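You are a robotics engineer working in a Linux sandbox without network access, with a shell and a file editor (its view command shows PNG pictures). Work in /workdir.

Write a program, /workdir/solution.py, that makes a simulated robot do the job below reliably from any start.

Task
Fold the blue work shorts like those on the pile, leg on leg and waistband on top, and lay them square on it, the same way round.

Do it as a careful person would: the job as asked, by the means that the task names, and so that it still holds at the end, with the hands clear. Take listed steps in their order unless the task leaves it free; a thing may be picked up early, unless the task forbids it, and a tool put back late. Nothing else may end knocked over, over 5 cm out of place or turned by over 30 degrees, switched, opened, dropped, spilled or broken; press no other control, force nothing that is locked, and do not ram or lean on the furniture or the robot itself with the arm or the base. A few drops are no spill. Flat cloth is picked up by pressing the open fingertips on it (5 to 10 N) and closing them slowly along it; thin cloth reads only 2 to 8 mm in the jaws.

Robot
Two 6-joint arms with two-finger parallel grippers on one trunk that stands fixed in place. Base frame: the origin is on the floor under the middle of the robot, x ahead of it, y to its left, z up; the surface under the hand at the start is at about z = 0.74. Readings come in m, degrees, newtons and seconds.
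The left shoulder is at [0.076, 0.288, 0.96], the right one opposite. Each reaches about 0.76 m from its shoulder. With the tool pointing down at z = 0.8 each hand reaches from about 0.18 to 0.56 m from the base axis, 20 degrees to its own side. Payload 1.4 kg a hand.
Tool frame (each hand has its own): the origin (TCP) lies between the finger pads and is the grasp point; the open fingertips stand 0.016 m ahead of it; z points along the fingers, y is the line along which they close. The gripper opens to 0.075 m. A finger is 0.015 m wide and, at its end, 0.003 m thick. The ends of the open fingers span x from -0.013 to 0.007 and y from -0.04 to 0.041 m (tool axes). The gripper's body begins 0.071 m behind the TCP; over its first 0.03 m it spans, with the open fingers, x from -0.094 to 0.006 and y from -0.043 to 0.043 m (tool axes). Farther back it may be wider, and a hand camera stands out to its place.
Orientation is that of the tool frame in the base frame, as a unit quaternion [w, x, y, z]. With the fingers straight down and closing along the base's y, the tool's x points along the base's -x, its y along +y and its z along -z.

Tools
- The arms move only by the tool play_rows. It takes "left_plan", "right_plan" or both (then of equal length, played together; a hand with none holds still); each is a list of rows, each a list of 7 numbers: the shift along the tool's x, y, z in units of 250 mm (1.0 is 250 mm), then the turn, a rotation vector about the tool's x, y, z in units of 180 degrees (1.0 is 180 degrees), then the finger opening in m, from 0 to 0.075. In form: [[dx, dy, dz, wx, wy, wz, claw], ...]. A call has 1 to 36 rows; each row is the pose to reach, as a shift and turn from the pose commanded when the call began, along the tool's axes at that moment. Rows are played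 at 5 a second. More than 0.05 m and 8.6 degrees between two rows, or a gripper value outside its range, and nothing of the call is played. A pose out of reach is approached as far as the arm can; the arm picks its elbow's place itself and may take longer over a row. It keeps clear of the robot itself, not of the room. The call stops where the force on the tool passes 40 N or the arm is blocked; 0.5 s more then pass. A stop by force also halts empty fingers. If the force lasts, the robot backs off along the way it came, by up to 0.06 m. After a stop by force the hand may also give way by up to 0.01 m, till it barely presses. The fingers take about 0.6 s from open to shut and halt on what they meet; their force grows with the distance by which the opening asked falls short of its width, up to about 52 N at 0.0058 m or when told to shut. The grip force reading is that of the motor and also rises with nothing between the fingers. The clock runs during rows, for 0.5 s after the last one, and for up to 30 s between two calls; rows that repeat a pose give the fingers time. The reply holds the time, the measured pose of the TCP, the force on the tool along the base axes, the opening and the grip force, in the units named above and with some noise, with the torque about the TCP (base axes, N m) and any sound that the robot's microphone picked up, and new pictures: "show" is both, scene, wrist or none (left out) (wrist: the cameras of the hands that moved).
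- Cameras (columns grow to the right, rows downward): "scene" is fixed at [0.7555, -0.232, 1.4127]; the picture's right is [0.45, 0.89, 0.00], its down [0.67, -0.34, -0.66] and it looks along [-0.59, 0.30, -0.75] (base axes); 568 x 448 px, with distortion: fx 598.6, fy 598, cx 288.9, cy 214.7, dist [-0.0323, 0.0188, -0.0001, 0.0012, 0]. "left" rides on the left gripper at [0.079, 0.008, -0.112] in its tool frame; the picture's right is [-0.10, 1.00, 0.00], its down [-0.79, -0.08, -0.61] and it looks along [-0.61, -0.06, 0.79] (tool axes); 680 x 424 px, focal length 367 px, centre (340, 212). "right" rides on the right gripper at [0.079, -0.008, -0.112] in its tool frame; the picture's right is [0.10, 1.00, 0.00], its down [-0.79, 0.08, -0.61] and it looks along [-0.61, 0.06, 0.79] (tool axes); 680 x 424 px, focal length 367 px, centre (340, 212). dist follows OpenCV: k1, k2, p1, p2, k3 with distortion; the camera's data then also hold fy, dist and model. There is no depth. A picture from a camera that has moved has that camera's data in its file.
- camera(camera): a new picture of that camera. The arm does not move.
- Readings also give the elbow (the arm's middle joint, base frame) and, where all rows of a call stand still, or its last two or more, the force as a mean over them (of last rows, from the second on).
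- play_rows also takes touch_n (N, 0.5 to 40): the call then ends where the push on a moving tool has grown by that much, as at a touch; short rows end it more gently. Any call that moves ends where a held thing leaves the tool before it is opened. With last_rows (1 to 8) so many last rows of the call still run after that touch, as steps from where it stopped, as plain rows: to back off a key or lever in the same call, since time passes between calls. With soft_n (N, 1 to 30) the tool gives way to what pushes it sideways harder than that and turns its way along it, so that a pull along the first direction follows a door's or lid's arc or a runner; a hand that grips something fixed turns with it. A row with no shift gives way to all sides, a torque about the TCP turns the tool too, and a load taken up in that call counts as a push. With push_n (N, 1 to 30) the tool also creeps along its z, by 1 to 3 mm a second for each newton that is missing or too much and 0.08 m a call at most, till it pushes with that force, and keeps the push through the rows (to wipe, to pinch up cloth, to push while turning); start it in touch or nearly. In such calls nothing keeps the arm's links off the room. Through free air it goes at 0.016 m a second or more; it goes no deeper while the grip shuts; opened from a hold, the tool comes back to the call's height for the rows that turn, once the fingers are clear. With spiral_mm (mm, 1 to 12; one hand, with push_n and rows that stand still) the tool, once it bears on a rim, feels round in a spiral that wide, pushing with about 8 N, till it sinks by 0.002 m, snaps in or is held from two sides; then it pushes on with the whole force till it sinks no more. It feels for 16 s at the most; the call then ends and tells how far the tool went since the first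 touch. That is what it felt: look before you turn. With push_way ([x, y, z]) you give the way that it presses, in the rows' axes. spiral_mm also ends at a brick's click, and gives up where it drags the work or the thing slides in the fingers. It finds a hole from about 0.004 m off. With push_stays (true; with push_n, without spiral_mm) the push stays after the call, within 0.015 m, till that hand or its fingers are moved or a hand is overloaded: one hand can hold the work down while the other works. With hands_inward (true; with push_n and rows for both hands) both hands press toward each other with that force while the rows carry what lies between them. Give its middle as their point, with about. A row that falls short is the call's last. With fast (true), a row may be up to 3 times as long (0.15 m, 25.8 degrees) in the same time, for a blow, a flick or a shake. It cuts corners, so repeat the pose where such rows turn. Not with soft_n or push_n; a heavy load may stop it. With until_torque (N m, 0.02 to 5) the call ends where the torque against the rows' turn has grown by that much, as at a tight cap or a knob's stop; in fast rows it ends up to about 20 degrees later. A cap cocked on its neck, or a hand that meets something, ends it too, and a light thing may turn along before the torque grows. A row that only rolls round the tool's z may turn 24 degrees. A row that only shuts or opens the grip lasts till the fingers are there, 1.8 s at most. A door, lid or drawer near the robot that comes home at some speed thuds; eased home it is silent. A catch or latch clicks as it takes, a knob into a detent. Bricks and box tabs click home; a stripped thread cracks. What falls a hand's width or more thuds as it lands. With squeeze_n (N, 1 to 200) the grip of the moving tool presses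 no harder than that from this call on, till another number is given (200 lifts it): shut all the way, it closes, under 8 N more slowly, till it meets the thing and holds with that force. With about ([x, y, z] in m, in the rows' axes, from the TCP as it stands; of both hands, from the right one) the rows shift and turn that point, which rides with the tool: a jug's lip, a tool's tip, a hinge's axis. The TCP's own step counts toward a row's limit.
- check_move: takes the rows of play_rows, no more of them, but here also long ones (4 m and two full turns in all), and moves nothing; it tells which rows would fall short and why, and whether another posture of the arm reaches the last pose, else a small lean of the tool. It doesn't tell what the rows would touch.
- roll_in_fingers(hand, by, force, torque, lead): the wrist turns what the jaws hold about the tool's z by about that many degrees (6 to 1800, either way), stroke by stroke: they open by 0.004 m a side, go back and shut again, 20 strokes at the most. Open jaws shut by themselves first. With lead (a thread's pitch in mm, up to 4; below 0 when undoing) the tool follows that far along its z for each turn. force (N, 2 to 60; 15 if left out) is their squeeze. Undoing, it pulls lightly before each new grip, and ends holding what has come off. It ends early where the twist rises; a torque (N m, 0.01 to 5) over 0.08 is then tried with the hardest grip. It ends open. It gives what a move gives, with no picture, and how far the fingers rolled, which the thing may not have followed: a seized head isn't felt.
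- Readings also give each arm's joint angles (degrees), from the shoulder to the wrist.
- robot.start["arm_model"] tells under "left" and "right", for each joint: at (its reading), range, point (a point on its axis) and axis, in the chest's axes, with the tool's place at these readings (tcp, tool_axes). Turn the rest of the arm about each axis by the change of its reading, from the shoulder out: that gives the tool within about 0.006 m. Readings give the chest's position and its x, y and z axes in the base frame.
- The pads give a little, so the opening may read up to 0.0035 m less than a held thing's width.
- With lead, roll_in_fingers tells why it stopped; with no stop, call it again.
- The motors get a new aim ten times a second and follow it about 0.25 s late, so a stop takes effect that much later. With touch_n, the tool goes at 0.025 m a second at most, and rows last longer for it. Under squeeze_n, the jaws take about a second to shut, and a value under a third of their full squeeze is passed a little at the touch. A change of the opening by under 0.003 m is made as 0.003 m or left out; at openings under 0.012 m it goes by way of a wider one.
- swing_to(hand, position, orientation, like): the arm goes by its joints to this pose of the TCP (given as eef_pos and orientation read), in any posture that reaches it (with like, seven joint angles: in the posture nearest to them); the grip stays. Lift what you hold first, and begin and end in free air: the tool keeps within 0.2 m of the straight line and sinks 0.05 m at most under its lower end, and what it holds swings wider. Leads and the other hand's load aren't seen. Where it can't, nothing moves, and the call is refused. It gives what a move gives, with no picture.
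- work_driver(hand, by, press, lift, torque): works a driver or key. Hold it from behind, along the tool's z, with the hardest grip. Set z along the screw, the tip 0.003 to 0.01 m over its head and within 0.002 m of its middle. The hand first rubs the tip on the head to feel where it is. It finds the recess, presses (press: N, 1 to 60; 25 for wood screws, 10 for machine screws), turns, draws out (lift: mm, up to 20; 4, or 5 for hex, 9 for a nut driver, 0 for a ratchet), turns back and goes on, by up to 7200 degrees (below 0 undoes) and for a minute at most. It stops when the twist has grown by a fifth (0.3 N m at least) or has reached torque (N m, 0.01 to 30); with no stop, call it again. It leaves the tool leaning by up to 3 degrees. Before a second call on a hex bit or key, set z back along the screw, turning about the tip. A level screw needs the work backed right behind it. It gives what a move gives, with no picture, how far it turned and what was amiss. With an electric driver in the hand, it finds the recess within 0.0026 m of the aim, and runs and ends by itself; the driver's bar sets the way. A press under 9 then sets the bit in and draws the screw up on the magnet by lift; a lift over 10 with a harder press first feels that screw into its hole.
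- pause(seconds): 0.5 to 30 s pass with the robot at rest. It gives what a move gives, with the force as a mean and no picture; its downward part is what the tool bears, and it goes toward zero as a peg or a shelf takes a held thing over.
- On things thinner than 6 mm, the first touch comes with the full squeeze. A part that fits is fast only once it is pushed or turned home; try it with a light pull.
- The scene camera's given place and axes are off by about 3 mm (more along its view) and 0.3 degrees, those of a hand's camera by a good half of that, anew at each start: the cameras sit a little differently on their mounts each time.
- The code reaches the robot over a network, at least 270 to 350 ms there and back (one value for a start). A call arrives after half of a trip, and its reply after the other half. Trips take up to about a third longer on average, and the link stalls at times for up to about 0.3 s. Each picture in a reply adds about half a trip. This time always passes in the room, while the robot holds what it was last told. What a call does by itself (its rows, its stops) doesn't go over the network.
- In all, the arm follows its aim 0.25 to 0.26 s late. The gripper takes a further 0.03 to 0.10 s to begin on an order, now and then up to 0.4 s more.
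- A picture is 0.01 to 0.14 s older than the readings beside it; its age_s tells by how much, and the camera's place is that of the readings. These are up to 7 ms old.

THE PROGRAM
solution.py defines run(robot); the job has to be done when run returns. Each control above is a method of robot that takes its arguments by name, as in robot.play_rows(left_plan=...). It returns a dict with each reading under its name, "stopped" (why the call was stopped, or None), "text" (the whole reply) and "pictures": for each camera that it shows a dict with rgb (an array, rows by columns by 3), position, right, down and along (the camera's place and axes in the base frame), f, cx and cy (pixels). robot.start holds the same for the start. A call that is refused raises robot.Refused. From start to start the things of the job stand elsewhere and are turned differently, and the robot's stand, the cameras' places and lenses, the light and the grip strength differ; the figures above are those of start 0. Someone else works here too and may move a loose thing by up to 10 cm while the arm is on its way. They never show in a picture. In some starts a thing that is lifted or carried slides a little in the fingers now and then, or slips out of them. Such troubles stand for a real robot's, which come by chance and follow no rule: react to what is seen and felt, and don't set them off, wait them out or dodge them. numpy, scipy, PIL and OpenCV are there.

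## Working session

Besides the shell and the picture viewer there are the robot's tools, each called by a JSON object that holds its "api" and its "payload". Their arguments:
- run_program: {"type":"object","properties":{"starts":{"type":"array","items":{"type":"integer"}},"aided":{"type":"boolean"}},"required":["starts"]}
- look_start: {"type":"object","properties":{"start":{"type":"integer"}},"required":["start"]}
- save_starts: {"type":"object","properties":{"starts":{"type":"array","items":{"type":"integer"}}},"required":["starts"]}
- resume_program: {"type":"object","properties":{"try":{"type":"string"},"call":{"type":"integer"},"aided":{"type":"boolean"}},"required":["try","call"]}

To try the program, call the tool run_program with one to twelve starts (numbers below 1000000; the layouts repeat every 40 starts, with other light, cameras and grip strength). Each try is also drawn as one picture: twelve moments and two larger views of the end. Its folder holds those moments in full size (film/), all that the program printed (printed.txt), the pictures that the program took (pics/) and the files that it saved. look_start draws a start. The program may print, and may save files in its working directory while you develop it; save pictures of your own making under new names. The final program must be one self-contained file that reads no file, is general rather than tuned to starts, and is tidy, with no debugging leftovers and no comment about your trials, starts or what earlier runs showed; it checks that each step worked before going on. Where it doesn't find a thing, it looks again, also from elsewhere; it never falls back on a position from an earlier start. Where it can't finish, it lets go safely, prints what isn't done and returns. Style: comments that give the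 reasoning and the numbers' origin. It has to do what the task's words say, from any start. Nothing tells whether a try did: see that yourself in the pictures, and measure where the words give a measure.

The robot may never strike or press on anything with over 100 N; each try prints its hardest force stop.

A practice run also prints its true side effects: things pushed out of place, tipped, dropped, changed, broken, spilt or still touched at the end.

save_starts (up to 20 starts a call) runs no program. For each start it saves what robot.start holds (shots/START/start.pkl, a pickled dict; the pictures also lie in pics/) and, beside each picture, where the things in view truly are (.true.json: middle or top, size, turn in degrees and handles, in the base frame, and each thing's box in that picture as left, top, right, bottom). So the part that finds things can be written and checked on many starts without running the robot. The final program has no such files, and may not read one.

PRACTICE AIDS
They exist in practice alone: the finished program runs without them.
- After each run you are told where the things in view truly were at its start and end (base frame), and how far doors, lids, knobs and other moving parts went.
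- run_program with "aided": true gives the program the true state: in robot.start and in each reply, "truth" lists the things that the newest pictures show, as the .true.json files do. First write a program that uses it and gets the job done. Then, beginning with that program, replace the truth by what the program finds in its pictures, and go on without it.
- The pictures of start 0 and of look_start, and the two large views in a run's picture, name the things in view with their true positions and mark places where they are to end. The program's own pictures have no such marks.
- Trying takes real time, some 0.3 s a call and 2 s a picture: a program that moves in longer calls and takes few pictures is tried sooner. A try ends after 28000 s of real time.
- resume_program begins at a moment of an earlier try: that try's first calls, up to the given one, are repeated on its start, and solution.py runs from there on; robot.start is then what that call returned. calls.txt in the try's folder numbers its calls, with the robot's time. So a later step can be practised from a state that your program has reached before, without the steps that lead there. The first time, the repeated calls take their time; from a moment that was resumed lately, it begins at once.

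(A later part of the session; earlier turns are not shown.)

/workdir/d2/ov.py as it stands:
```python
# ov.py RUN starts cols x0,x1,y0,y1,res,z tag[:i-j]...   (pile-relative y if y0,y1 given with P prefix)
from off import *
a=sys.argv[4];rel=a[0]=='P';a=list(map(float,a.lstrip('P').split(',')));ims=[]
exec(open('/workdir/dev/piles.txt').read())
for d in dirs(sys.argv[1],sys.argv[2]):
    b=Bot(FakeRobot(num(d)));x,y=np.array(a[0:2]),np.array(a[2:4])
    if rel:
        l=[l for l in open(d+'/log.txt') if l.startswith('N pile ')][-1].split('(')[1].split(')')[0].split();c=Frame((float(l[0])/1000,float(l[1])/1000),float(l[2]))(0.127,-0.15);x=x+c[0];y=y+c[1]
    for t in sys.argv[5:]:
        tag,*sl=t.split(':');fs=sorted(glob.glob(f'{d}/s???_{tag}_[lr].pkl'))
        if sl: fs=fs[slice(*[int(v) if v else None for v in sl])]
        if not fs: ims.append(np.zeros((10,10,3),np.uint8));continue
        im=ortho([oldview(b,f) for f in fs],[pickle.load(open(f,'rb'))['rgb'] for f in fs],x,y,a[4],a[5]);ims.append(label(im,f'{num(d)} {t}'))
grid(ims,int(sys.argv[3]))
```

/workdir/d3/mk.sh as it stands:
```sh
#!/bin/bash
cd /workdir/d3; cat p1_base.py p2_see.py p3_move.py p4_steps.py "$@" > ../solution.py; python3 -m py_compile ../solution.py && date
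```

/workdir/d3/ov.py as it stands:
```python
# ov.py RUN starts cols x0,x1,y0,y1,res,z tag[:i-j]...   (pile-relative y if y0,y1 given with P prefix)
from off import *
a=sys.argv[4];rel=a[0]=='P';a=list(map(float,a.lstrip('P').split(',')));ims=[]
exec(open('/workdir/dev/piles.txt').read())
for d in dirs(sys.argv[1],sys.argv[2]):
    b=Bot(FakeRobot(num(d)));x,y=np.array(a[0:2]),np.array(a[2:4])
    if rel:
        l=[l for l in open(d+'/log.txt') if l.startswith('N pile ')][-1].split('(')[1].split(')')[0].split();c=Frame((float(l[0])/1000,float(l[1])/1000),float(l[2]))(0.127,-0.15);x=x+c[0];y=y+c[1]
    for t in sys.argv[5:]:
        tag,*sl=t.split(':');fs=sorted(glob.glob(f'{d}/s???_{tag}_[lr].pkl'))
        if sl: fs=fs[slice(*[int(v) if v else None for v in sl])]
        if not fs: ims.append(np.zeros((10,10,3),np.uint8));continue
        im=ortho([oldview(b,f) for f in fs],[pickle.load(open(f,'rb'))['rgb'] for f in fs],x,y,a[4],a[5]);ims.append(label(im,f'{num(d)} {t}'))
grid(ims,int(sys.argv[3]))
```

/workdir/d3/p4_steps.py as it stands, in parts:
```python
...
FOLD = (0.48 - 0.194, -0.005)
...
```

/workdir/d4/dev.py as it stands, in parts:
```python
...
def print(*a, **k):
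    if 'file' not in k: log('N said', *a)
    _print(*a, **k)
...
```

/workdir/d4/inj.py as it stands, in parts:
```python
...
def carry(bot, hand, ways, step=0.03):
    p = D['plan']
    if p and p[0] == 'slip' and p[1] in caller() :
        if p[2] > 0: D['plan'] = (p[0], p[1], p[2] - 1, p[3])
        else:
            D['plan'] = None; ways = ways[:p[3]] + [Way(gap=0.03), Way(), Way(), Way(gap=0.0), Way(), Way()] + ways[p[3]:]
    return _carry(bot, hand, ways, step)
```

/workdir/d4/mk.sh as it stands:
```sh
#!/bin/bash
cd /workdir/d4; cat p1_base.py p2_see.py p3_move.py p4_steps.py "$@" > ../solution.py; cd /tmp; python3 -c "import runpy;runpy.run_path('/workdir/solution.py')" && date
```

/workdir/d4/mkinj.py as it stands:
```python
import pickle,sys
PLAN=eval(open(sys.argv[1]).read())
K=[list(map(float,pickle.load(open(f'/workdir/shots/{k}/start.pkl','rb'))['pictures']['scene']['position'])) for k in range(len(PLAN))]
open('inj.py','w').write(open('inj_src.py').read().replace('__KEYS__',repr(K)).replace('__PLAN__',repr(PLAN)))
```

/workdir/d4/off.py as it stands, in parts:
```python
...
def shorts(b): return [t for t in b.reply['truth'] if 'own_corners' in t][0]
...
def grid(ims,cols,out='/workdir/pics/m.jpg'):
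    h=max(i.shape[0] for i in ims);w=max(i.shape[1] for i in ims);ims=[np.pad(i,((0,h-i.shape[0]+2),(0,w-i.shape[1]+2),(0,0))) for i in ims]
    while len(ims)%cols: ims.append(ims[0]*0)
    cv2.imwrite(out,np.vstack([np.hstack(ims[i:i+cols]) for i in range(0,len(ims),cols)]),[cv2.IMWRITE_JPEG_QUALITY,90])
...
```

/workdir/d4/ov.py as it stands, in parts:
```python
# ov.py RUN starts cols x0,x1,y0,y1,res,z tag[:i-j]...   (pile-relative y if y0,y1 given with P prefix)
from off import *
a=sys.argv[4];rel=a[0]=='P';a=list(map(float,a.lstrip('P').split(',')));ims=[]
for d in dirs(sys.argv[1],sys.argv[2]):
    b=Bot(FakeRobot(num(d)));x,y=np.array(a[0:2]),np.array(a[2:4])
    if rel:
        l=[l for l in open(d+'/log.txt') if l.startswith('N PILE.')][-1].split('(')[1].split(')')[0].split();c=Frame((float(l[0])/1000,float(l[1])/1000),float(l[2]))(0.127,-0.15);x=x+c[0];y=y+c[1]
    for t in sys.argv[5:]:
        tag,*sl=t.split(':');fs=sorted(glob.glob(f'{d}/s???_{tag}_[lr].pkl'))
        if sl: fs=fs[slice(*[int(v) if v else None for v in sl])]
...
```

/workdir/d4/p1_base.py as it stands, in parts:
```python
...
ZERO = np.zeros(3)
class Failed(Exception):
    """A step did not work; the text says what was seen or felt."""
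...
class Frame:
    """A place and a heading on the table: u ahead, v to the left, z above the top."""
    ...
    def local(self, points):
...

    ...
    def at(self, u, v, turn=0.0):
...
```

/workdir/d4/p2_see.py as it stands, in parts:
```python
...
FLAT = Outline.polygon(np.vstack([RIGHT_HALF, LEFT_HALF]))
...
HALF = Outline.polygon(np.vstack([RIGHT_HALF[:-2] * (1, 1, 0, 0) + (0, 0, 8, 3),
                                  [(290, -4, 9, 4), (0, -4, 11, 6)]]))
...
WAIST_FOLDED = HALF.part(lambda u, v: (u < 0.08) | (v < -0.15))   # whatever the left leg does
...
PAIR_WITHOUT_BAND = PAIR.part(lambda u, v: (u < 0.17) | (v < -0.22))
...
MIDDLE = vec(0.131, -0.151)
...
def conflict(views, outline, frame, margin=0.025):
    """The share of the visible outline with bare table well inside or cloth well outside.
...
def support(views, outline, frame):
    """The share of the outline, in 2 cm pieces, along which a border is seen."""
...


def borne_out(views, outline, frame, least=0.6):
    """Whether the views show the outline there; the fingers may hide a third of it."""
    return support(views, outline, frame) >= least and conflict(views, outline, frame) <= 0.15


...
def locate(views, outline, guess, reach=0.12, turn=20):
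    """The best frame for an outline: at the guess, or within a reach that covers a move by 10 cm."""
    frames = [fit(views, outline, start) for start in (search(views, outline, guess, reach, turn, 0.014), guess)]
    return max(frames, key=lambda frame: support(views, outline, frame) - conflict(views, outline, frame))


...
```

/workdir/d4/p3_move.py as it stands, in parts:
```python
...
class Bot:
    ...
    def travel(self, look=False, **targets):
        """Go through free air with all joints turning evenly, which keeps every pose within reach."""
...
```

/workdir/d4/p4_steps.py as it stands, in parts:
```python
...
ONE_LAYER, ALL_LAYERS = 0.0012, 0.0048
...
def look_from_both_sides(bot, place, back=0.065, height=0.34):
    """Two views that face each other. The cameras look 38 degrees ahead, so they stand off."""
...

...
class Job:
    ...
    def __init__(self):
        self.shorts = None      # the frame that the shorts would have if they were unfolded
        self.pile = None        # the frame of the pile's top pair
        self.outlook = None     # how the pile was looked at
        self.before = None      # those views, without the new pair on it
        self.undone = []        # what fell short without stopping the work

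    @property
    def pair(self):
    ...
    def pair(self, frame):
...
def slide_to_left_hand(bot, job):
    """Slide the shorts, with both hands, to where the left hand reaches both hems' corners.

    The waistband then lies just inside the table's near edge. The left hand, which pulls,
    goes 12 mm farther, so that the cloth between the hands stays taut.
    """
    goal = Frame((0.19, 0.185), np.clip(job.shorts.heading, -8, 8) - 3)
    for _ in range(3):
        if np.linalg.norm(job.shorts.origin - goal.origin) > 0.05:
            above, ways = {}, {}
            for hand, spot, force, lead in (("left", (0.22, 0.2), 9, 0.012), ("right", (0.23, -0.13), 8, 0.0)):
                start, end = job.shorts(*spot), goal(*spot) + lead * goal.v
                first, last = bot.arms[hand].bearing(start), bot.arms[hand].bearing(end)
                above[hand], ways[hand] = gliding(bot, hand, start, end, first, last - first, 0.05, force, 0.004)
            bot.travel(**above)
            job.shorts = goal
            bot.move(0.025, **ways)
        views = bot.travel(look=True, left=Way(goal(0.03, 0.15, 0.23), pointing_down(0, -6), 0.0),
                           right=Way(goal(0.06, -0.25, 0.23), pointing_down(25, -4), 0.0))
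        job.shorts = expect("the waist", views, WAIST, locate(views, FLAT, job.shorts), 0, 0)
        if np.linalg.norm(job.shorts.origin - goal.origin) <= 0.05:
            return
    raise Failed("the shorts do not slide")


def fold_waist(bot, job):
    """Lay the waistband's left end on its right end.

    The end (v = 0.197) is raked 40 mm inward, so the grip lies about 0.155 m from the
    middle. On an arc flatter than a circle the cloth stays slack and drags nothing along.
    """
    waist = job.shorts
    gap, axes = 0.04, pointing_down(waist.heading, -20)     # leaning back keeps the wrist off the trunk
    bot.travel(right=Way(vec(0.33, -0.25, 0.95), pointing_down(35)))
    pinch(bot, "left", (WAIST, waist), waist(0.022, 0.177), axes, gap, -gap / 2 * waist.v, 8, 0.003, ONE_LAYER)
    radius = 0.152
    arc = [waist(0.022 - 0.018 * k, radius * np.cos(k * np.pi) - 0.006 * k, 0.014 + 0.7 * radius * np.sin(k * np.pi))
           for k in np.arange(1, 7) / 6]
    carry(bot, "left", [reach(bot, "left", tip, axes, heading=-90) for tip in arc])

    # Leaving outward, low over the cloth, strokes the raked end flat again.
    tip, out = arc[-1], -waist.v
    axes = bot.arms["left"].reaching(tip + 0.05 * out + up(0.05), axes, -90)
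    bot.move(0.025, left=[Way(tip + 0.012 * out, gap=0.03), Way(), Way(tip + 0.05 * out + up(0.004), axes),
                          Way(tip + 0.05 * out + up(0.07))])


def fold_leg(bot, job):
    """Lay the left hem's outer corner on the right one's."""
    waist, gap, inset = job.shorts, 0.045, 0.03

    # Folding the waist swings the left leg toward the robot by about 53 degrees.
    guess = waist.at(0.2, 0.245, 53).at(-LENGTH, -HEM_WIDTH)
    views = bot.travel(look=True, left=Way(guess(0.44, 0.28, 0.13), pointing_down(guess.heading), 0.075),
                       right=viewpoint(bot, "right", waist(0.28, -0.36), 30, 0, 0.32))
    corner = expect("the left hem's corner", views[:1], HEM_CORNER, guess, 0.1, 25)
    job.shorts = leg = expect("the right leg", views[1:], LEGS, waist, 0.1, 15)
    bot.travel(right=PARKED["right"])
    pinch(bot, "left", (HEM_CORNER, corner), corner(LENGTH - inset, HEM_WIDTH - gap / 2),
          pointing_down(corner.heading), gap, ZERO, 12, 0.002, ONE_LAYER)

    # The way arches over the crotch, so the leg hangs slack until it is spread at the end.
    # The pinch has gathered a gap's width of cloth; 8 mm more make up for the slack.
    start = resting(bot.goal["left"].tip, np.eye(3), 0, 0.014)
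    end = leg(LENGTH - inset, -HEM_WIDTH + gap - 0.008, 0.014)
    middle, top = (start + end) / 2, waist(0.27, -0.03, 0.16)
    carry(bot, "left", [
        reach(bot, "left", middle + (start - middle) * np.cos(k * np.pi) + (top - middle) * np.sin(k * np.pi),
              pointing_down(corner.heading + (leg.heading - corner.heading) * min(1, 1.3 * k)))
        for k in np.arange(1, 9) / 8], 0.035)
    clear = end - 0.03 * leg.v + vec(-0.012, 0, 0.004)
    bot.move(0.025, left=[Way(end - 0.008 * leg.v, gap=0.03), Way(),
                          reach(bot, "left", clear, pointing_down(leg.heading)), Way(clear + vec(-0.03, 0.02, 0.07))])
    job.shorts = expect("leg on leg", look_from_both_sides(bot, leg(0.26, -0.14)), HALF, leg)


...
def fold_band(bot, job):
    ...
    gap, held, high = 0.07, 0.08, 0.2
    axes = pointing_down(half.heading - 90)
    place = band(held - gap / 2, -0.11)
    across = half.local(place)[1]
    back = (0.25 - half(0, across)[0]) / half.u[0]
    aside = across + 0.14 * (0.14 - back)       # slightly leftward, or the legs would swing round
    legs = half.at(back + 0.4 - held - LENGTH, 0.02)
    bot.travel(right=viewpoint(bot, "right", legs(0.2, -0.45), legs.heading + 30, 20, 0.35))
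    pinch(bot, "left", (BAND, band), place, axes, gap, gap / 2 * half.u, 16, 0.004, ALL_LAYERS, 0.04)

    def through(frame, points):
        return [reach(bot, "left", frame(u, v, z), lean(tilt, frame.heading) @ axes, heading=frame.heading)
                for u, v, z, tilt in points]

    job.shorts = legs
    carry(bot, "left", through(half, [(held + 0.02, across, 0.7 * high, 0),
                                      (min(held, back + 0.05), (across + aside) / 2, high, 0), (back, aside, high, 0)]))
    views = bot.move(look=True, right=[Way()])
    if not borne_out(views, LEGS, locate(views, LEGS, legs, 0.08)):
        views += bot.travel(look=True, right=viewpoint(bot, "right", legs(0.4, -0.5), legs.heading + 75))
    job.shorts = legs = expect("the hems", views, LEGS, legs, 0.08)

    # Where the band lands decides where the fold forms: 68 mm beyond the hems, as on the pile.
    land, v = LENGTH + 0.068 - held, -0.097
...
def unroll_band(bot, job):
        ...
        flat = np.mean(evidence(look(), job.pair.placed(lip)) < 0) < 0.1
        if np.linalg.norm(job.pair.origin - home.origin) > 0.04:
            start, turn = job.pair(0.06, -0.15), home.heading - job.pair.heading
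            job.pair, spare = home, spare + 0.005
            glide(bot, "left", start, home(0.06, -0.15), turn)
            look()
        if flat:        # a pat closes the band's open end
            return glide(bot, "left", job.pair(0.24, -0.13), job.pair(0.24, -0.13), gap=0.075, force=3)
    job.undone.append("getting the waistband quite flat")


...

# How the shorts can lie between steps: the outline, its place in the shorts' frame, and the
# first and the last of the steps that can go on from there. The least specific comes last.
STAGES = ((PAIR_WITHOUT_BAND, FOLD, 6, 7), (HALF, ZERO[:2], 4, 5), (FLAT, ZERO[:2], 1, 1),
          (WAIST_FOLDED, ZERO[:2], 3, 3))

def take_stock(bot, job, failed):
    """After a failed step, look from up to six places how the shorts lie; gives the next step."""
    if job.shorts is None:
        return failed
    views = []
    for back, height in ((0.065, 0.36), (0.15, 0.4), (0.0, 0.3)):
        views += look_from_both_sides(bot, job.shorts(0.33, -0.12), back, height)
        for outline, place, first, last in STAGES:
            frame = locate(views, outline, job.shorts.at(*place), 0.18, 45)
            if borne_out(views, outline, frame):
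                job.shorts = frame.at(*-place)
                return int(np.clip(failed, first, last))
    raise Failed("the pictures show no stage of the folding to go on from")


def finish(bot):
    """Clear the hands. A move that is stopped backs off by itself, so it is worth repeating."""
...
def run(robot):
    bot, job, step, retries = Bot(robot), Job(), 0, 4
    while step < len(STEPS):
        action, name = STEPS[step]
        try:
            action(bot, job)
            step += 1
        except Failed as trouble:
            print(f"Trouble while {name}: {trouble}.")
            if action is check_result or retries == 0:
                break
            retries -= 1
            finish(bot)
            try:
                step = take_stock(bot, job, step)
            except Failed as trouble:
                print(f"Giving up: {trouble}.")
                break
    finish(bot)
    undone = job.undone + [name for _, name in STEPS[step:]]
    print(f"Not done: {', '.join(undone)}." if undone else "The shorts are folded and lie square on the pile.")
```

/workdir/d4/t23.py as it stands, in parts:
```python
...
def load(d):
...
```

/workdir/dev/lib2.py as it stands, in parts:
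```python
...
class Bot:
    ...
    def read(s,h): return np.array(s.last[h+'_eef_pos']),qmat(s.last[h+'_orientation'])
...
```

View /workdir/pics/m.jpg

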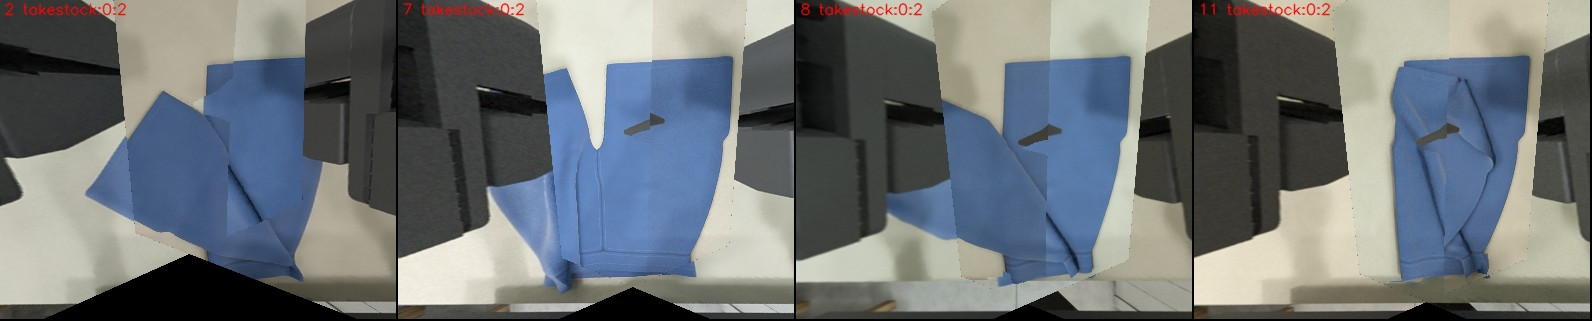

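```bash
cd /workdir/d4; mkdir -p old9; cp p?_*.py old9/; python3 - <<'E'
s=open('p2_see.py').read()
def rep(a,b):
    global s
    assert s.count(a)==1,a
    s=s.replace(a,b)
rep('''def borne_out(views''','''def merit(views, outline, frame):
    return support(views, outline, frame) - conflict(views, outline, frame)


def borne_out(views''')
rep('''key=lambda frame: support(views, outline, frame) - conflict(views, outline, frame))''','''key=lambda frame: merit(views, outline, frame))''')
open('p2_see.py','w').write(s)
s=open('p4_steps.py').read()
rep('''            bot.travel(**above)
            job.shorts = goal
''','''            if conflict(bot.travel(look=True, **above), FLAT, job.shorts) > 0.2:
                raise Failed("the shorts are no longer where they were seen")
            job.shorts = goal
''')
rep('''        self.undone = []        # what fell short without stopping the work
''','''        self.undone = set()     # what fell short without stopping the work
''')
rep('''    middle, top = (start + end) / 2, waist(0.27, -0.03, 0.16)
    carry(''','''    middle, top = (start + end) / 2, waist(0.27, -0.03, 0.16)
    job.undone.add("spreading the upper leg")   # if dropped, it may lie crumpled inside the outline, unseen
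    carry(''')
rep('''        for k in np.arange(1, 9) / 8], 0.035)
''','''        for k in np.arange(1, 9) / 8], 0.035)
    job.undone.remove("spreading the upper leg")
''')
rep('''job.undone.append("getting the waistband quite flat")''','''job.undone.add("getting the waistband quite flat")''')
rep('''undone = job.undone + [name''','''undone = sorted(job.undone) + [name''')
rep('''        views += look_from_both_sides(bot, job.shorts(0.33, -0.12), back, height)
        for outline, place, first, last in STAGES:
            frame = locate(views, outline, job.shorts.at(*place), 0.18, 45)
            if borne_out(views, outline, frame):
                job.shorts = frame.at(*-place)
                return int(np.clip(failed, first, last))
''','''        views += look_from_both_sides(bot, job.shorts(0.33, -0.12), back, height)
        best = 0.3, job.shorts      # a likelier fit than this centres the next look
        for outline, place, first, last in STAGES:
            frame = locate(views, outline, job.shorts.at(*place), 0.18, 45)
            if borne_out(views, outline, frame):
                job.shorts = frame.at(*-place)
                return int(np.clip(failed, first, last))
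            best = max(best, (merit(views, outline, frame), frame.at(*-place)), key=lambda pair: pair[0])
        job.shorts = best[1]
''')
open('p4_steps.py','w').write(s)
E
cat > plan2.txt <<'E'
[('belief','slide_to_left_hand',(0.05,-0.06)),('belief','slide_to_left_hand',(0.0,-0.08)),('belief','fold_leg',(0.05,0.05)),
('belief','slide_to_left_hand',(-0.06,0.03)),('belief','slide_to_left_hand',(0.0,0.04)),('belief','fold_leg',(-0.03,-0.08)),
('belief','fold_waist',(-0.02,0.05)),('slip','fold_waist',0,1),('belief','smooth_hem',(0.0,0.08)),('slip','fold_band',0,2),('slip','pull_onto_pile',1,1),('slip','fold_leg',0,7)]
E
python3 mkinj.py plan2.txt; ./mk.sh dev.py inj.py; python3 dry.py 7,9,10,11 2>&1 | cut -c1-200
```

```text
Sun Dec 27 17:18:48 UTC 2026
start 7
The shorts are folded and lie square on the pile.
  clock 194 0
start 9
The shorts are folded and lie square on the pile.
  clock 194 0
start 10
The shorts are folded and lie square on the pile.
  clock 204 0
start 11
The shorts are folded and lie square on the pile.
  clock 194 0
```

{"api": "run_program", "payload": {"starts": [0,1,2,3,4,5,6,7,8,9,10,11]}}

```text
start 0: the program ran to its end; ended at 241 s after 74 calls; force stops 0; side effects: none; picture: runs/027_start0/film.png
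truly, at the start (base frame, m): blue work shorts middle [0.476, -0.05, 0.743], its own corners (two of the hem, then the upper outer ends) [[0.735, -0.35, 0.746], [0.691, 0.283, 0.746], [0.221, 0.131, 0.747], [0.249, -0.261, 0.751]], the middle of its top edge [0.235, -0.067, 0.742], 100% lying open; folded blue shorts middle [0.446, -0.565, 0.764], turned -101.0 degrees; folded blue shorts middle [0.431, -0.554, 0.748], turned -104.0 degrees
truly, at the end (base frame, m): blue work shorts middle [0.43, -0.543, 0.782], its own corners (two of the hem, then the upper outer ends) [[0.479, -0.727, 0.774], [0.468, -0.728, 0.789], [0.574, -0.605, 0.781], [0.55, -0.628, 0.792]], the middle of its top edge [0.593, -0.447, 0.802], 31% lying open; folded blue shorts middle [0.446, -0.565, 0.764], turned -101.0 degrees; folded blue shorts middle [0.431, -0.554, 0.748], turned -104.0 degrees
Trouble while sliding them within reach: the shorts are no longer where they were seen.
Trouble while laying leg on leg: the pictures do not show the left hem's corner.
The shorts are folded and lie square on the pile.

start 1: the program ran to its end; ended at 261 s after 82 calls; force stops 0; side effects: none; picture: runs/027_start1/film.png
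truly, at the start (base frame, m): blue work shorts middle [0.426, 0.1, 0.743], its own corners (two of the hem, then the upper outer ends) [[0.685, -0.2, 0.746], [0.641, 0.433, 0.746], [0.171, 0.281, 0.747], [0.199, -0.111, 0.751]], the middle of its top edge [0.185, 0.083, 0.742], 100% lying open; folded blue shorts middle [0.381, -0.431, 0.764], turned -101.0 degrees; folded blue shorts middle [0.366, -0.42, 0.748], turned -104.0 degrees
truly, at the end (base frame, m): blue work shorts middle [0.364, -0.414, 0.782], its own corners (two of the hem, then the upper outer ends) [[0.412, -0.596, 0.774], [0.401, -0.605, 0.778], [0.506, -0.48, 0.774], [0.483, -0.496, 0.783]], the middle of its top edge [0.528, -0.324, 0.803], 31% lying open
Trouble while sliding them within reach: the shorts are no longer where they were seen.
Trouble while folding the waistband over: the pictures do not show leg on leg.
The shorts are folded and lie square on the pile.

start 2: the program ran to its end; ended at 246 s after 69 calls; force stops 0; side effects: none; picture: runs/027_start2/film.png
truly, at the start (base frame, m): blue work shorts middle [0.426, 0.0, 0.743], its own corners (two of the hem, then the upper outer ends) [[0.685, -0.3, 0.746], [0.641, 0.333, 0.746], [0.171, 0.181, 0.747], [0.199, -0.211, 0.751]], the middle of its top edge [0.185, -0.017, 0.742], 100% lying open; folded blue shorts middle [0.376, -0.523, 0.764], turned -94.0 degrees; folded blue shorts middle [0.356, -0.518, 0.748], turned -97.0 degrees
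truly, at the end (base frame, m): blue work shorts middle [0.359, -0.497, 0.781], its own corners (two of the hem, then the upper outer ends) [[0.436, -0.669, 0.774], [0.421, -0.676, 0.787], [0.513, -0.541, 0.776], [0.491, -0.563, 0.782]], the middle of its top edge [0.507, -0.381, 0.802], 31% lying open; folded blue shorts middle [0.376, -0.523, 0.764], turned -94.0 degrees; folded blue shorts middle [0.356, -0.518, 0.748], turned -97.0 degrees
Trouble while laying leg on leg: the pictures do not show the right leg.
The shorts are folded and lie square on the pile.

start 3: the program ran to its end; ended at 238 s after 72 calls; force stops 0; side effects: none; picture: runs/027_start3/film.png
truly, at the start (base frame, m): blue work shorts middle [0.426, -0.1, 0.743], its own corners (two of the hem, then the upper outer ends) [[0.685, -0.4, 0.746], [0.641, 0.233, 0.746], [0.171, 0.081, 0.747], [0.199, -0.311, 0.751]], the middle of its top edge [0.185, -0.117, 0.742], 100% lying open; folded blue shorts middle [0.398, -0.614, 0.764], turned -81.0 degrees; folded blue shorts middle [0.381, -0.613, 0.748], turned -84.0 degrees
truly, at the end (base frame, m): blue work shorts middle [0.384, -0.596, 0.781], its own corners (two of the hem, then the upper outer ends) [[0.497, -0.748, 0.772], [0.479, -0.756, 0.788], [0.542, -0.599, 0.772], [0.525, -0.644, 0.782]], the middle of its top edge [0.506, -0.457, 0.801], 32% lying open; folded blue shorts middle [0.398, -0.614, 0.764], turned -81.0 degrees; folded blue shorts middle [0.381, -0.613, 0.748], turned -84.0 degrees
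Trouble while sliding them within reach: the shorts are no longer where they were seen.
The shorts are folded and lie square on the pile.

start 4: the program ran to its end; ended at 224 s after 70 calls; force stops 0; side effects: none; picture: runs/027_start4/film.png
truly, at the start (base frame, m): blue work shorts middle [0.426, 0.0, 0.743], its own corners (two of the hem, then the upper outer ends) [[0.685, -0.3, 0.746], [0.641, 0.333, 0.746], [0.171, 0.181, 0.747], [0.199, -0.211, 0.751]], the middle of its top edge [0.185, -0.017, 0.742], 100% lying open; folded blue shorts middle [0.372, -0.513, 0.764], turned -93.0 degrees; folded blue shorts middle [0.351, -0.509, 0.748], turned -96.0 degrees
truly, at the end (base frame, m): blue work shorts middle [0.363, -0.503, 0.782], its own corners (two of the hem, then the upper outer ends) [[0.432, -0.675, 0.77], [0.43, -0.675, 0.791], [0.509, -0.559, 0.775], [0.496, -0.569, 0.798]], the middle of its top edge [0.518, -0.387, 0.798], 30% lying open; folded blue shorts middle [0.372, -0.513, 0.764], turned -93.0 degrees; folded blue shorts middle [0.351, -0.509, 0.748], turned -96.0 degrees
Trouble while sliding them within reach: the shorts are no longer where they were seen.
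The shorts are folded and lie square on the pile.

start 5: the program ran to its end; ended at 212 s after 65 calls; force stops 0; side effects: none; picture: runs/027_start5/film.png
truly, at the start (base frame, m): blue work shorts middle [0.426, -0.05, 0.743], its own corners (two of the hem, then the upper outer ends) [[0.685, -0.35, 0.746], [0.641, 0.283, 0.746], [0.171, 0.131, 0.747], [0.199, -0.261, 0.751]], the middle of its top edge [0.185, -0.067, 0.742], 100% lying open; folded blue shorts middle [0.382, -0.572, 0.764], turned -75.0 degrees; folded blue shorts middle [0.363, -0.568, 0.748], turned -77.0 degrees
truly, at the end (base frame, m): blue work shorts middle [0.356, -0.548, 0.782], its own corners (two of the hem, then the upper outer ends) [[0.49, -0.674, 0.775], [0.476, -0.704, 0.786], [0.515, -0.532, 0.78], [0.5, -0.568, 0.79]], the middle of its top edge [0.456, -0.39, 0.801], 32% lying open
The shorts are folded and lie square on the pile.

start 6: the program ran to its end; ended at 243 s after 72 calls; force stops 0; side effects: none; picture: runs/027_start6/film.png
truly, at the start (base frame, m): blue work shorts middle [0.426, 0.0, 0.743], its own corners (two of the hem, then the upper outer ends) [[0.685, -0.3, 0.746], [0.641, 0.333, 0.746], [0.171, 0.181, 0.747], [0.199, -0.211, 0.751]], the middle of its top edge [0.185, -0.017, 0.742], 100% lying open; folded blue shorts middle [0.388, -0.521, 0.764], turned -95.0 degrees; folded blue shorts middle [0.369, -0.514, 0.748], turned -98.0 degrees
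truly, at the end (base frame, m): blue work shorts middle [0.371, -0.503, 0.781], its own corners (two of the hem, then the upper outer ends) [[0.437, -0.681, 0.774], [0.42, -0.689, 0.785], [0.526, -0.543, 0.774], [0.504, -0.573, 0.787]], the middle of its top edge [0.526, -0.39, 0.801], 31% lying open; folded blue shorts middle [0.388, -0.521, 0.764], turned -95.0 degrees; folded blue shorts middle [0.369, -0.514, 0.748], turned -98.0 degrees
Trouble while folding the waist: the cloth is no longer where it was seen.
The shorts are folded and lie square on the pile.

start 7: the program ran to its end; ended at 237 s after 75 calls; force stops 0; side effects: none; picture: runs/027_start7/film.png
truly, at the start (base frame, m): blue work shorts middle [0.426, 0.0, 0.743], its own corners (two of the hem, then the upper outer ends) [[0.685, -0.3, 0.746], [0.641, 0.333, 0.746], [0.171, 0.181, 0.747], [0.199, -0.211, 0.751]], the middle of its top edge [0.185, -0.017, 0.742], 100% lying open; folded blue shorts middle [0.412, -0.501, 0.764], turned -89.0 degrees; folded blue shorts middle [0.392, -0.504, 0.748], turned -91.0 degrees
truly, at the end (base frame, m): blue work shorts middle [0.398, -0.492, 0.782], its own corners (two of the hem, then the upper outer ends) [[0.494, -0.66, 0.767], [0.475, -0.666, 0.778], [0.548, -0.527, 0.775], [0.521, -0.561, 0.781]], the middle of its top edge [0.537, -0.383, 0.8], 30% lying open; folded blue shorts middle [0.412, -0.501, 0.764], turned -89.0 degrees; folded blue shorts middle [0.392, -0.504, 0.748], turned -91.0 degrees
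Trouble while folding the waist: the cloth slipped out of the fingers.
The shorts are folded and lie square on the pile.

start 8: the program ran to its end; ended at 206 s after 65 calls; force stops 0; side effects: none; picture: runs/027_start8/film.png
truly, at the start (base frame, m): blue work shorts middle [0.476, 0.05, 0.743], its own corners (two of the hem, then the upper outer ends) [[0.735, -0.25, 0.746], [0.691, 0.383, 0.746], [0.221, 0.231, 0.747], [0.249, -0.161, 0.751]], the middle of its top edge [0.235, 0.033, 0.742], 100% lying open; folded blue shorts middle [0.441, -0.465, 0.764], turned -77.0 degrees; folded blue shorts middle [0.424, -0.463, 0.748], turned -80.0 degrees
truly, at the end (base frame, m): blue work shorts middle [0.412, -0.456, 0.782], its own corners (two of the hem, then the upper outer ends) [[0.546, -0.597, 0.773], [0.516, -0.573, 0.804], [0.564, -0.454, 0.779], [0.551, -0.497, 0.782]], the middle of its top edge [0.521, -0.317, 0.799], 31% lying open; folded blue shorts middle [0.441, -0.465, 0.764], turned -77.0 degrees; folded blue shorts middle [0.424, -0.463, 0.748], turned -80.0 degrees
The shorts are folded and lie square on the pile.

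start 9: the program ran to its end; ended at 245 s after 76 calls; force stops 0; side effects: none; picture: runs/027_start9/film.png
truly, at the start (base frame, m): blue work shorts middle [0.426, 0.0, 0.743], its own corners (two of the hem, then the upper outer ends) [[0.685, -0.3, 0.746], [0.641, 0.333, 0.746], [0.171, 0.181, 0.747], [0.199, -0.211, 0.751]], the middle of its top edge [0.185, -0.017, 0.742], 100% lying open; folded blue shorts middle [0.402, -0.512, 0.764], turned -90.0 degrees; folded blue shorts middle [0.382, -0.513, 0.748], turned -93.0 degrees
truly, at the end (base frame, m): blue work shorts middle [0.381, -0.489, 0.782], its own corners (two of the hem, then the upper outer ends) [[0.474, -0.655, 0.774], [0.454, -0.656, 0.794], [0.54, -0.507, 0.775], [0.517, -0.555, 0.782]], the middle of its top edge [0.519, -0.369, 0.798], 31% lying open; folded blue shorts middle [0.402, -0.512, 0.764], turned -90.0 degrees; folded blue shorts middle [0.382, -0.513, 0.748], turned -93.0 degrees
Trouble while folding the waistband over: the cloth slipped out of the fingers.
The shorts are folded and lie square on the pile.

start 10: the program ran to its end; ended at 236 s after 66 calls; force stops 0; side effects: none; picture: runs/027_start10/film.png
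truly, at the start (base frame, m): blue work shorts middle [0.426, -0.1, 0.743], its own corners (two of the hem, then the upper outer ends) [[0.685, -0.4, 0.746], [0.641, 0.233, 0.746], [0.171, 0.081, 0.747], [0.199, -0.311, 0.751]], the middle of its top edge [0.185, -0.117, 0.742], 100% lying open; folded blue shorts middle [0.395, -0.617, 0.764], turned -88.0 degrees; folded blue shorts middle [0.376, -0.619, 0.748], turned -90.0 degrees
truly, at the end (base frame, m): blue work shorts middle [0.49, -0.414, 0.76], its own corners (two of the hem, then the upper outer ends) [[0.668, -0.49, 0.742], [0.658, -0.503, 0.75], [0.612, -0.323, 0.748], [0.626, -0.362, 0.75]], the middle of its top edge [0.499, -0.232, 0.768], 30% lying open; folded blue shorts middle [0.395, -0.617, 0.764], turned -88.0 degrees; folded blue shorts middle [0.376, -0.619, 0.748], turned -90.0 degrees
Trouble while laying it on the pile: the cloth slipped out of the fingers.
Giving up: the pictures show no stage of the folding to go on from.
Not done: laying it on the pile, getting it square.

start 11: the program ran to its end; ended at 211 s after 66 calls; force stops 0; side effects: none; picture: runs/027_start11/film.png
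truly, at the start (base frame, m): blue work shorts middle [0.426, 0.05, 0.743], its own corners (two of the hem, then the upper outer ends) [[0.685, -0.25, 0.746], [0.641, 0.383, 0.746], [0.171, 0.231, 0.747], [0.199, -0.161, 0.751]], the middle of its top edge [0.185, 0.033, 0.742], 100% lying open; folded blue shorts middle [0.333, -0.494, 0.764], turned -89.0 degrees; folded blue shorts middle [0.313, -0.497, 0.748], turned -92.0 degrees
truly, at the end (base frame, m): blue work shorts middle [0.322, -0.478, 0.782], its own corners (two of the hem, then the upper outer ends) [[0.408, -0.65, 0.773], [0.38, -0.644, 0.797], [0.486, -0.505, 0.774], [0.464, -0.538, 0.781]], the middle of its top edge [0.465, -0.355, 0.802], 31% lying open; folded blue shorts middle [0.332, -0.494, 0.764], turned -89.0 degrees; folded blue shorts middle [0.313, -0.497, 0.748], turned -92.0 degrees
Trouble while laying leg on leg: the cloth slipped out of the fingers.
Not done: spreading the upper leg.
```

```bash
cd /workdir/d4; for s in 0 1; do echo "== $s"; grep -E "^N (said|[A-Z_]+\.(fold_leg|take_stock|fold_band|slide))" ../runs/027_start$s/log.txt | cut -c1-110 | grep -v -E "PAIR_W|HALF.take" | head -18; done; echo; grep -h "conflict slide" ../runs/027_*/log.txt | awk '{printf "%s ", $5}'; echo; for t in HEM_CORNER.fold_leg LEGS.fold_leg HALF.fold_leg HALF.fold_band WAIST.slide LEGS.fold_band PAIR_WITHOUT_BAND.unroll PAIR.line_up PILE.line_up; do echo -n "$t: "; grep -h "^N $t" ../runs/02[4567]_*/log.txt | awk '{print $6}' | sort -n | head -14 | tr '\n' ' '; echo -n " | conf "; grep -h "^N $t" ../runs/02[4567]_*/log.txt | awk '{print $7}' | sort -rn | head -5 | tr '\n' ' '; echo; done; python3 ov.py 027 0 4 0.1,0.7,0.1,0.7,0.0016,0.004 foldleg:0:1 foldleg:2:3; cp ../pics/m.jpg ../pics/a.jpg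; python3 ov.py 027 1 4 0.15,0.8,-0.25,0.3,0.0017,0.004 foldleg:3:5 foldband:0:2; python3 -c "
from off import *
grid([cv2.imread('/workdir/pics/a.jpg')[:,:760],cv2.imread('/workdir/pics/m.jpg')[:,:660]],2)"
```

```text
== 0
N said Trouble while sliding them within reach: the shorts are no longer where they were seen.
N FLAT.take_stock (238 -71 3.9) 0.32 0.0 
N WAIST_FOLDED.take_stock (237 -69 4.0) 0.62 0.08 
N said resume at laying leg on leg
N HEM_CORNER.fold_leg (87 -217 17.9) 0.55 0.5 
N said Trouble while laying leg on leg: the pictures do not show the left hem's corner.
N FLAT.take_stock (237 -68 3.9) 0.74 0.0 
N said resume at sliding them within reach
N FLAT.slide_to_left_hand (198 176 4.2) 0.58 0.13 
N WAIST.slide_to_left_hand (198 175 4.2) 0.97 0.0 
N HEM_CORNER.fold_leg (385 -140 59.5) 0.91 0.0 
N LEGS.fold_leg (183 179 3.6) 0.93 0.03 
N HALF.fold_leg (189 177 3.4) 0.95 0.0 
N HALF.fold_band (242 185 1.2) 0.97 0.0 
N LEGS.fold_band (64 200 2.8) 1.0 0.0 
N LEGS.fold_band (64 200 2.8) 1.0 0.0 
N said The shorts are folded and lie square on the pile.
== 1
N said Trouble while sliding them within reach: the shorts are no longer where they were seen.
N said resume at smoothing the hem
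N HALF.fold_band (229 68 7.3) 0.71 0.21 
N said Trouble while folding the waistband over: the pictures do not show leg on leg.
N FLAT.take_stock (232 62 8.5) 0.7 0.01 
N said resume at sliding them within reach
N FLAT.slide_to_left_hand (198 162 9.5) 0.58 0.06 
N WAIST.slide_to_left_hand (198 160 9.2) 0.94 0.0 
N HEM_CORNER.fold_leg (401 -130 61.6) 1.0 0.0 
N LEGS.fold_leg (187 163 8.6) 0.81 0.0 
N HALF.fold_leg (204 157 8.1) 1.0 0.0 
N HALF.fold_band (227 165 6.9) 1.0 0.0 
N LEGS.fold_band (66 177 6.3) 1.0 0.0 
N LEGS.fold_band (66 177 6.3) 1.0 0.0 
N said The shorts are folded and lie square on the pile.

0.92 0.0 0.66 0.02 0.0 0.0 0.0 0.54 0.0 0.49 0.0 0.0 0.0 0.0 0.0 0.0 
HEM_CORNER.fold_leg: 0.55 0.55 0.55 0.55 0.55 0.64 0.64 0.82 0.82 0.82 0.91 0.91 0.91 0.91  | conf 0.5 0.34 0.33 0.33 0.33 
LEGS.fold_leg: 0.48 0.52 0.63 0.74 0.78 0.78 0.81 0.85 0.85 0.85 0.85 0.89 0.89 0.89  | conf 0.23 0.06 0.05 0.05 0.05 
HALF.fold_leg: 0.74 0.78 0.85 0.86 0.86 0.88 0.9 0.92 0.95 0.95 0.95 0.95 0.95 0.96  | conf 0.02 0.02 0.02 0.0 0.0 
HALF.fold_band: 0.71 0.79 0.79 0.81 0.85 0.85 0.88 0.9 0.92 0.92 0.92 0.93 0.93 0.93  | conf 0.21 0.02 0.02 0.01 0.01 
WAIST.slide: 0.46 0.8 0.8 0.83 0.89 0.94 0.97 0.97 0.97 0.97 0.97 0.97 0.97 0.97  | conf 0.06 0.0 0.0 0.0 0.0 
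LEGS.fold_band: 0.85 0.85 0.89 0.89 0.93 0.93 1.0 1.0 1.0 1.0 1.0 1.0 1.0 1.0  | conf 0.05 0.05 0.0 0.0 0.0 
PAIR_WITHOUT_BAND.unroll: 0.76 0.76 0.78 0.81 0.81 0.81 0.84 0.84 0.86 0.86 0.86 0.86 0.89 0.89  | conf 0.0 0.0 0.0 0.0 0.0 
PAIR.line_up: 0.75 0.76 0.78 0.8 0.8 0.8 0.82 0.82 0.82 0.84 0.84 0.85 0.85 0.85  | conf 0.03 0.01 0.01 0.01 0.01 
PILE.line_up: 0.64 0.71 0.73 0.75 0.75 0.75 0.76 0.76 0.76 0.76 0.78 0.8 0.8 0.8  | conf 0.0 0.0 0.0 0.0 0.0 
```

View /workdir/pics/m.jpg

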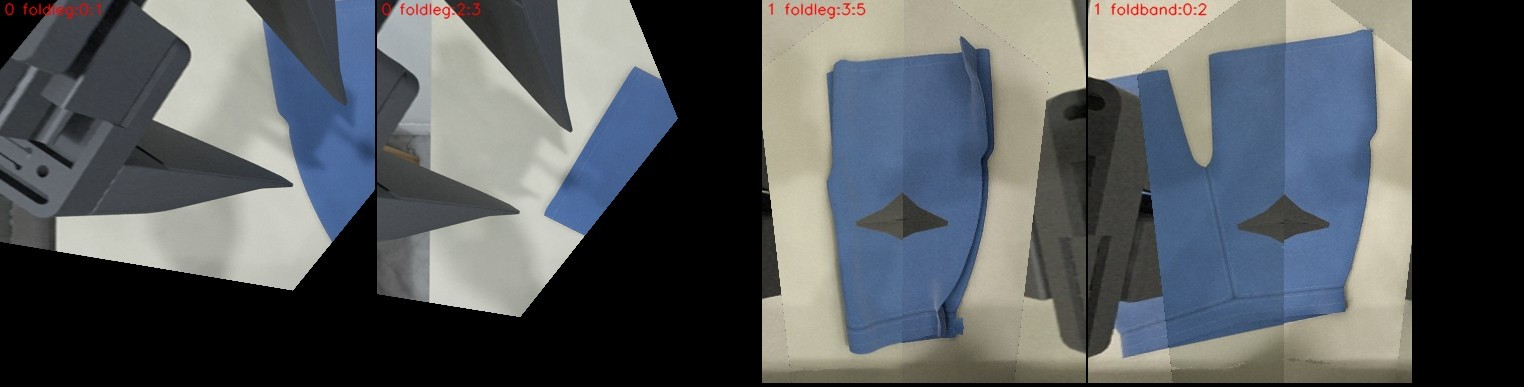

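```bash
cd /workdir/d4; python3 - <<'E'
s=open('p4_steps.py').read()
def rep(a,b):
    global s
    assert s.count(a)==1,a
    s=s.replace(a,b)
rep('''        self.pile = None        #''','''        self.folds = 0          # how many folds have been lifted: waist, leg, waistband
        self.pile = None        #''')
rep('''8, 0.003, ONE_LAYER)
    radius = 0.152
''','''8, 0.003, ONE_LAYER)
    job.folds, radius = 1, 0.152
''')
rep('''gap, ZERO, 12, 0.002, ONE_LAYER)
''','''gap, ZERO, 12, 0.002, ONE_LAYER)
    job.folds = 2
''')
rep('''16, 0.004, ALL_LAYERS, 0.04)

''','''16, 0.004, ALL_LAYERS, 0.04)
    job.shorts, job.folds = legs, 3

''')
rep('''    job.shorts = legs
    carry(bot, "left", through(half''','''    carry(bot, "left", through(half''')
rep('''# How the shorts can lie between steps: the outline, its place in the shorts' frame, and the
# first and the last of the steps that can go on from there. The least specific comes last.
STAGES = ((PAIR_WITHOUT_BAND, FOLD, 6, 7), (HALF, ZERO[:2], 4, 5), (FLAT, ZERO[:2], 1, 1),
          (WAIST_FOLDED, ZERO[:2], 3, 3))''','''# How the shorts can lie between steps: the folds, the outline, its place in the shorts' frame, and
# the first and the last of the steps that can go on from there. The least specific comes last.
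STAGES = ((3, PAIR_WITHOUT_BAND, FOLD, 6, 7), (2, HALF, ZERO[:2], 4, 5), (0, FLAT, ZERO[:2], 1, 1),
          (1, WAIST_FOLDED, ZERO[:2], 3, 3))''')
rep('''        for outline, place, first, last in STAGES:
            frame = locate(''','''        for folds, outline, place, first, last in STAGES:
            if folds > job.folds:   # with their left half behind a hand, flat shorts look folded
                continue
            frame = locate(''')
rep('''                job.shorts = frame.at(*-place)
                return''','''                job.shorts, job.folds = frame.at(*-place), folds
                return''')
open('p4_steps.py','w').write(s)
E
cat > piles.py <<'E'
import glob,pickle,json
T={}
for d in sorted(glob.glob('/workdir/runs/0*_start*')):
    k=int(d.split('start')[1].split('_')[0])%40
    if k in T: continue
    for f in sorted(glob.glob(d+'/s???_*_r.pkl'),reverse=True)[:8]:
        Q=[t for t in pickle.load(open(f,'rb')).get('read',{}).get('truth',[]) if 'folded' in t['name'] and t['centre'][2]>0.755]
        if Q: T[k]=[*Q[0]['centre'][:2],Q[0]['yaw']];break
json.dump(T,open('piles.json','w'));print(len(T),sorted(set(range(40))-set(T)))
E
python3 piles.py
cat > ev.py <<'E'
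# stdin lines: start  HRx HRy HLx HLy WLx WLy WRx WRy Nx Ny Mx My (mm) [pile x y yaw] -> pile frame
from off import *
T=json.load(open('/workdir/d4/piles.json'));A=[]
for l in sys.stdin:
    a=list(map(float,l.split()))
    if not a: continue
    p=[a[13]/1000,a[14]/1000,a[15]] if len(a)>13 else T[str(int(a[0])%40)];P=Frame(p[:2],p[2]+90).at(*-MIDDLE)
    c=P.local(np.c_[np.array(a[1:13]).reshape(6,2)/1000,np.zeros(6)])[:,:2]*1000;A.append(c)
    print(int(a[0]),' '.join(f'{n}({x:4.0f} {y:4.0f})' for n,(x,y) in zip(['HR','HL','WL','WR','N','M'],c)))
print('mean',np.mean(A,0).round().astype(int).tolist());print('sd',np.std(A,0).round().astype(int).tolist())
E
python3 ev.py <<'E'
0 479 -727 468 -728 574 -605 550 -628 593 -447 430 -543
1 412 -596 401 -605 506 -480 483 -496 528 -324 364 -414
2 436 -669 421 -676 513 -541 491 -563 507 -381 359 -497
3 497 -748 479 -756 542 -599 525 -644 506 -457 384 -596
4 432 -675 430 -675 509 -559 496 -569 518 -387 363 -503
5 490 -674 476 -704 515 -532 500 -568 456 -390 356 -548
6 437 -681 420 -689 526 -543 504 -573 526 -390 371 -503
7 494 -660 475 -666 548 -527 521 -561 537 -383 398 -492
8 546 -597 516 -573 564 -454 551 -497 521 -317 412 -456
9 474 -655 454 -656 540 -507 517 -555 519 -369 381 -489
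11 408 -650 380 -644 486 -505 464 -538 465 -355 322 -478
E
```

```text
38 [20, 27]
0 HR( 194 -304) HL( 184 -307) WL( 264 -166) WR( 245 -193) N( 253   -7) M( 111 -132)
1 HR( 193 -307) HL( 184 -318) WL( 263 -175) WR( 244 -195) N( 255  -18) M( 111 -138)
2 HR( 201 -292) HL( 187 -300) WL( 269 -159) WR( 249 -183) N( 252   -0) M( 112 -126)
3 HR( 208 -299) HL( 189 -304) WL( 276 -159) WR( 252 -200) N( 262  -13) M( 120 -131)
4 HR( 199 -310) HL( 197 -310) WL( 270 -190) WR( 258 -200) N( 270  -18) M( 121 -141)
5 HR( 209 -277) HL( 188 -303) WL( 270 -147) WR( 246 -178) N( 250    6) M( 112 -121)
6 HR( 194 -306) HL( 178 -316) WL( 270 -161) WR( 251 -193) N( 257   -8) M( 112 -135)
7 HR( 210 -311) HL( 191 -317) WL( 267 -179) WR( 239 -213) N( 258  -35) M( 117 -142)
8 HR( 204 -303) HL( 180 -273) WL( 253 -168) WR( 231 -207) N( 242  -25) M( 105 -136)
9 HR( 214 -297) HL( 194 -296) WL( 292 -155) WR( 265 -201) N( 283  -16) M( 135 -123)
11 HR( 203 -308) HL( 175 -302) WL( 284 -165) WR( 261 -197) N( 265  -14) M( 120 -135)
mean [[203, -301], [186, -304], [271, -166], [249, -196], [259, -14], [116, -133]]
sd [[7, 9], [6, 12], [10, 11], [9, 10], [11, 11], [8, 7]]
```

```bash
cd /workdir/d4; ./mk.sh; python3 dry.py 19,25,32,11 2>&1 | cut -c1-200; OMP_NUM_THREADS=1 OPENBLAS_NUM_THREADS=1 timeout 400 python3 fuzz.py 9 18 | cut -c1-170; awk 'length>120' ../solution.py | head; python3 -m pyflakes ../solution.py 2>&1 | head; grep -n -i -E "trial|start [0-9]|run [0-9]|debug|open\(|pickle|truth" ../solution.py
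```

```text
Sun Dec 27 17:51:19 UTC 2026
start 19
The shorts are folded and lie square on the pile.
  clock 203 0
start 25
The shorts are folded and lie square on the pile.
  clock 193 0
start 32
The shorts are folded and lie square on the pile.
  clock 198 0
start 11
The shorts are folded and lie square on the pile.
  clock 193 0
9 noise 60 calls 65 z 0.97 troubles 1 | Trouble while getting it square: the pictures do not show the pair on  | Not done: getting it square.
10 faults 66 calls 78 z 0.97 troubles 2 | Trouble while folding the waistband over: a move was stopped: fuzz. | The shorts are folded and lie square on the pile.
11 faults 8 calls 93 z 0.97 troubles 2 | Trouble while laying leg on leg: a move was stopped: fuzz. | The shorts are folded and lie square on the pile.
12 table 17 calls 27 z 0.97 troubles 2 | Trouble while laying leg on leg: the pictures do not show leg on leg. | Not done: laying leg on leg, smoothing the hem, fo
13 black 60 calls 65 z 0.97 troubles 1 | Trouble while getting it square: the pictures do not show the pair on  | Not done: getting it square.
14 blue 58 calls 65 z 0.97 troubles 1 | Trouble while getting it square: the pictures do not show the pair on  | Not done: getting it square.
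15 noise 48 calls 57 z 0.97 troubles 2 | Trouble while sliding the pair to the pile: the pictures do not show t | Not done: sliding the pair to the pile, laying it 
16 faults 39 calls 81 z 0.97 troubles 1 | Trouble while laying it on the pile: a move was stopped: fuzz. | The shorts are folded and lie square on the pile.
17 faults 59 calls 59 z 0.97 troubles 6 | Trouble while folding the waist: a move was refused: fuzz. | Not done: folding the waist, laying leg on leg, sm
python3.13: No module named pyflakes
```

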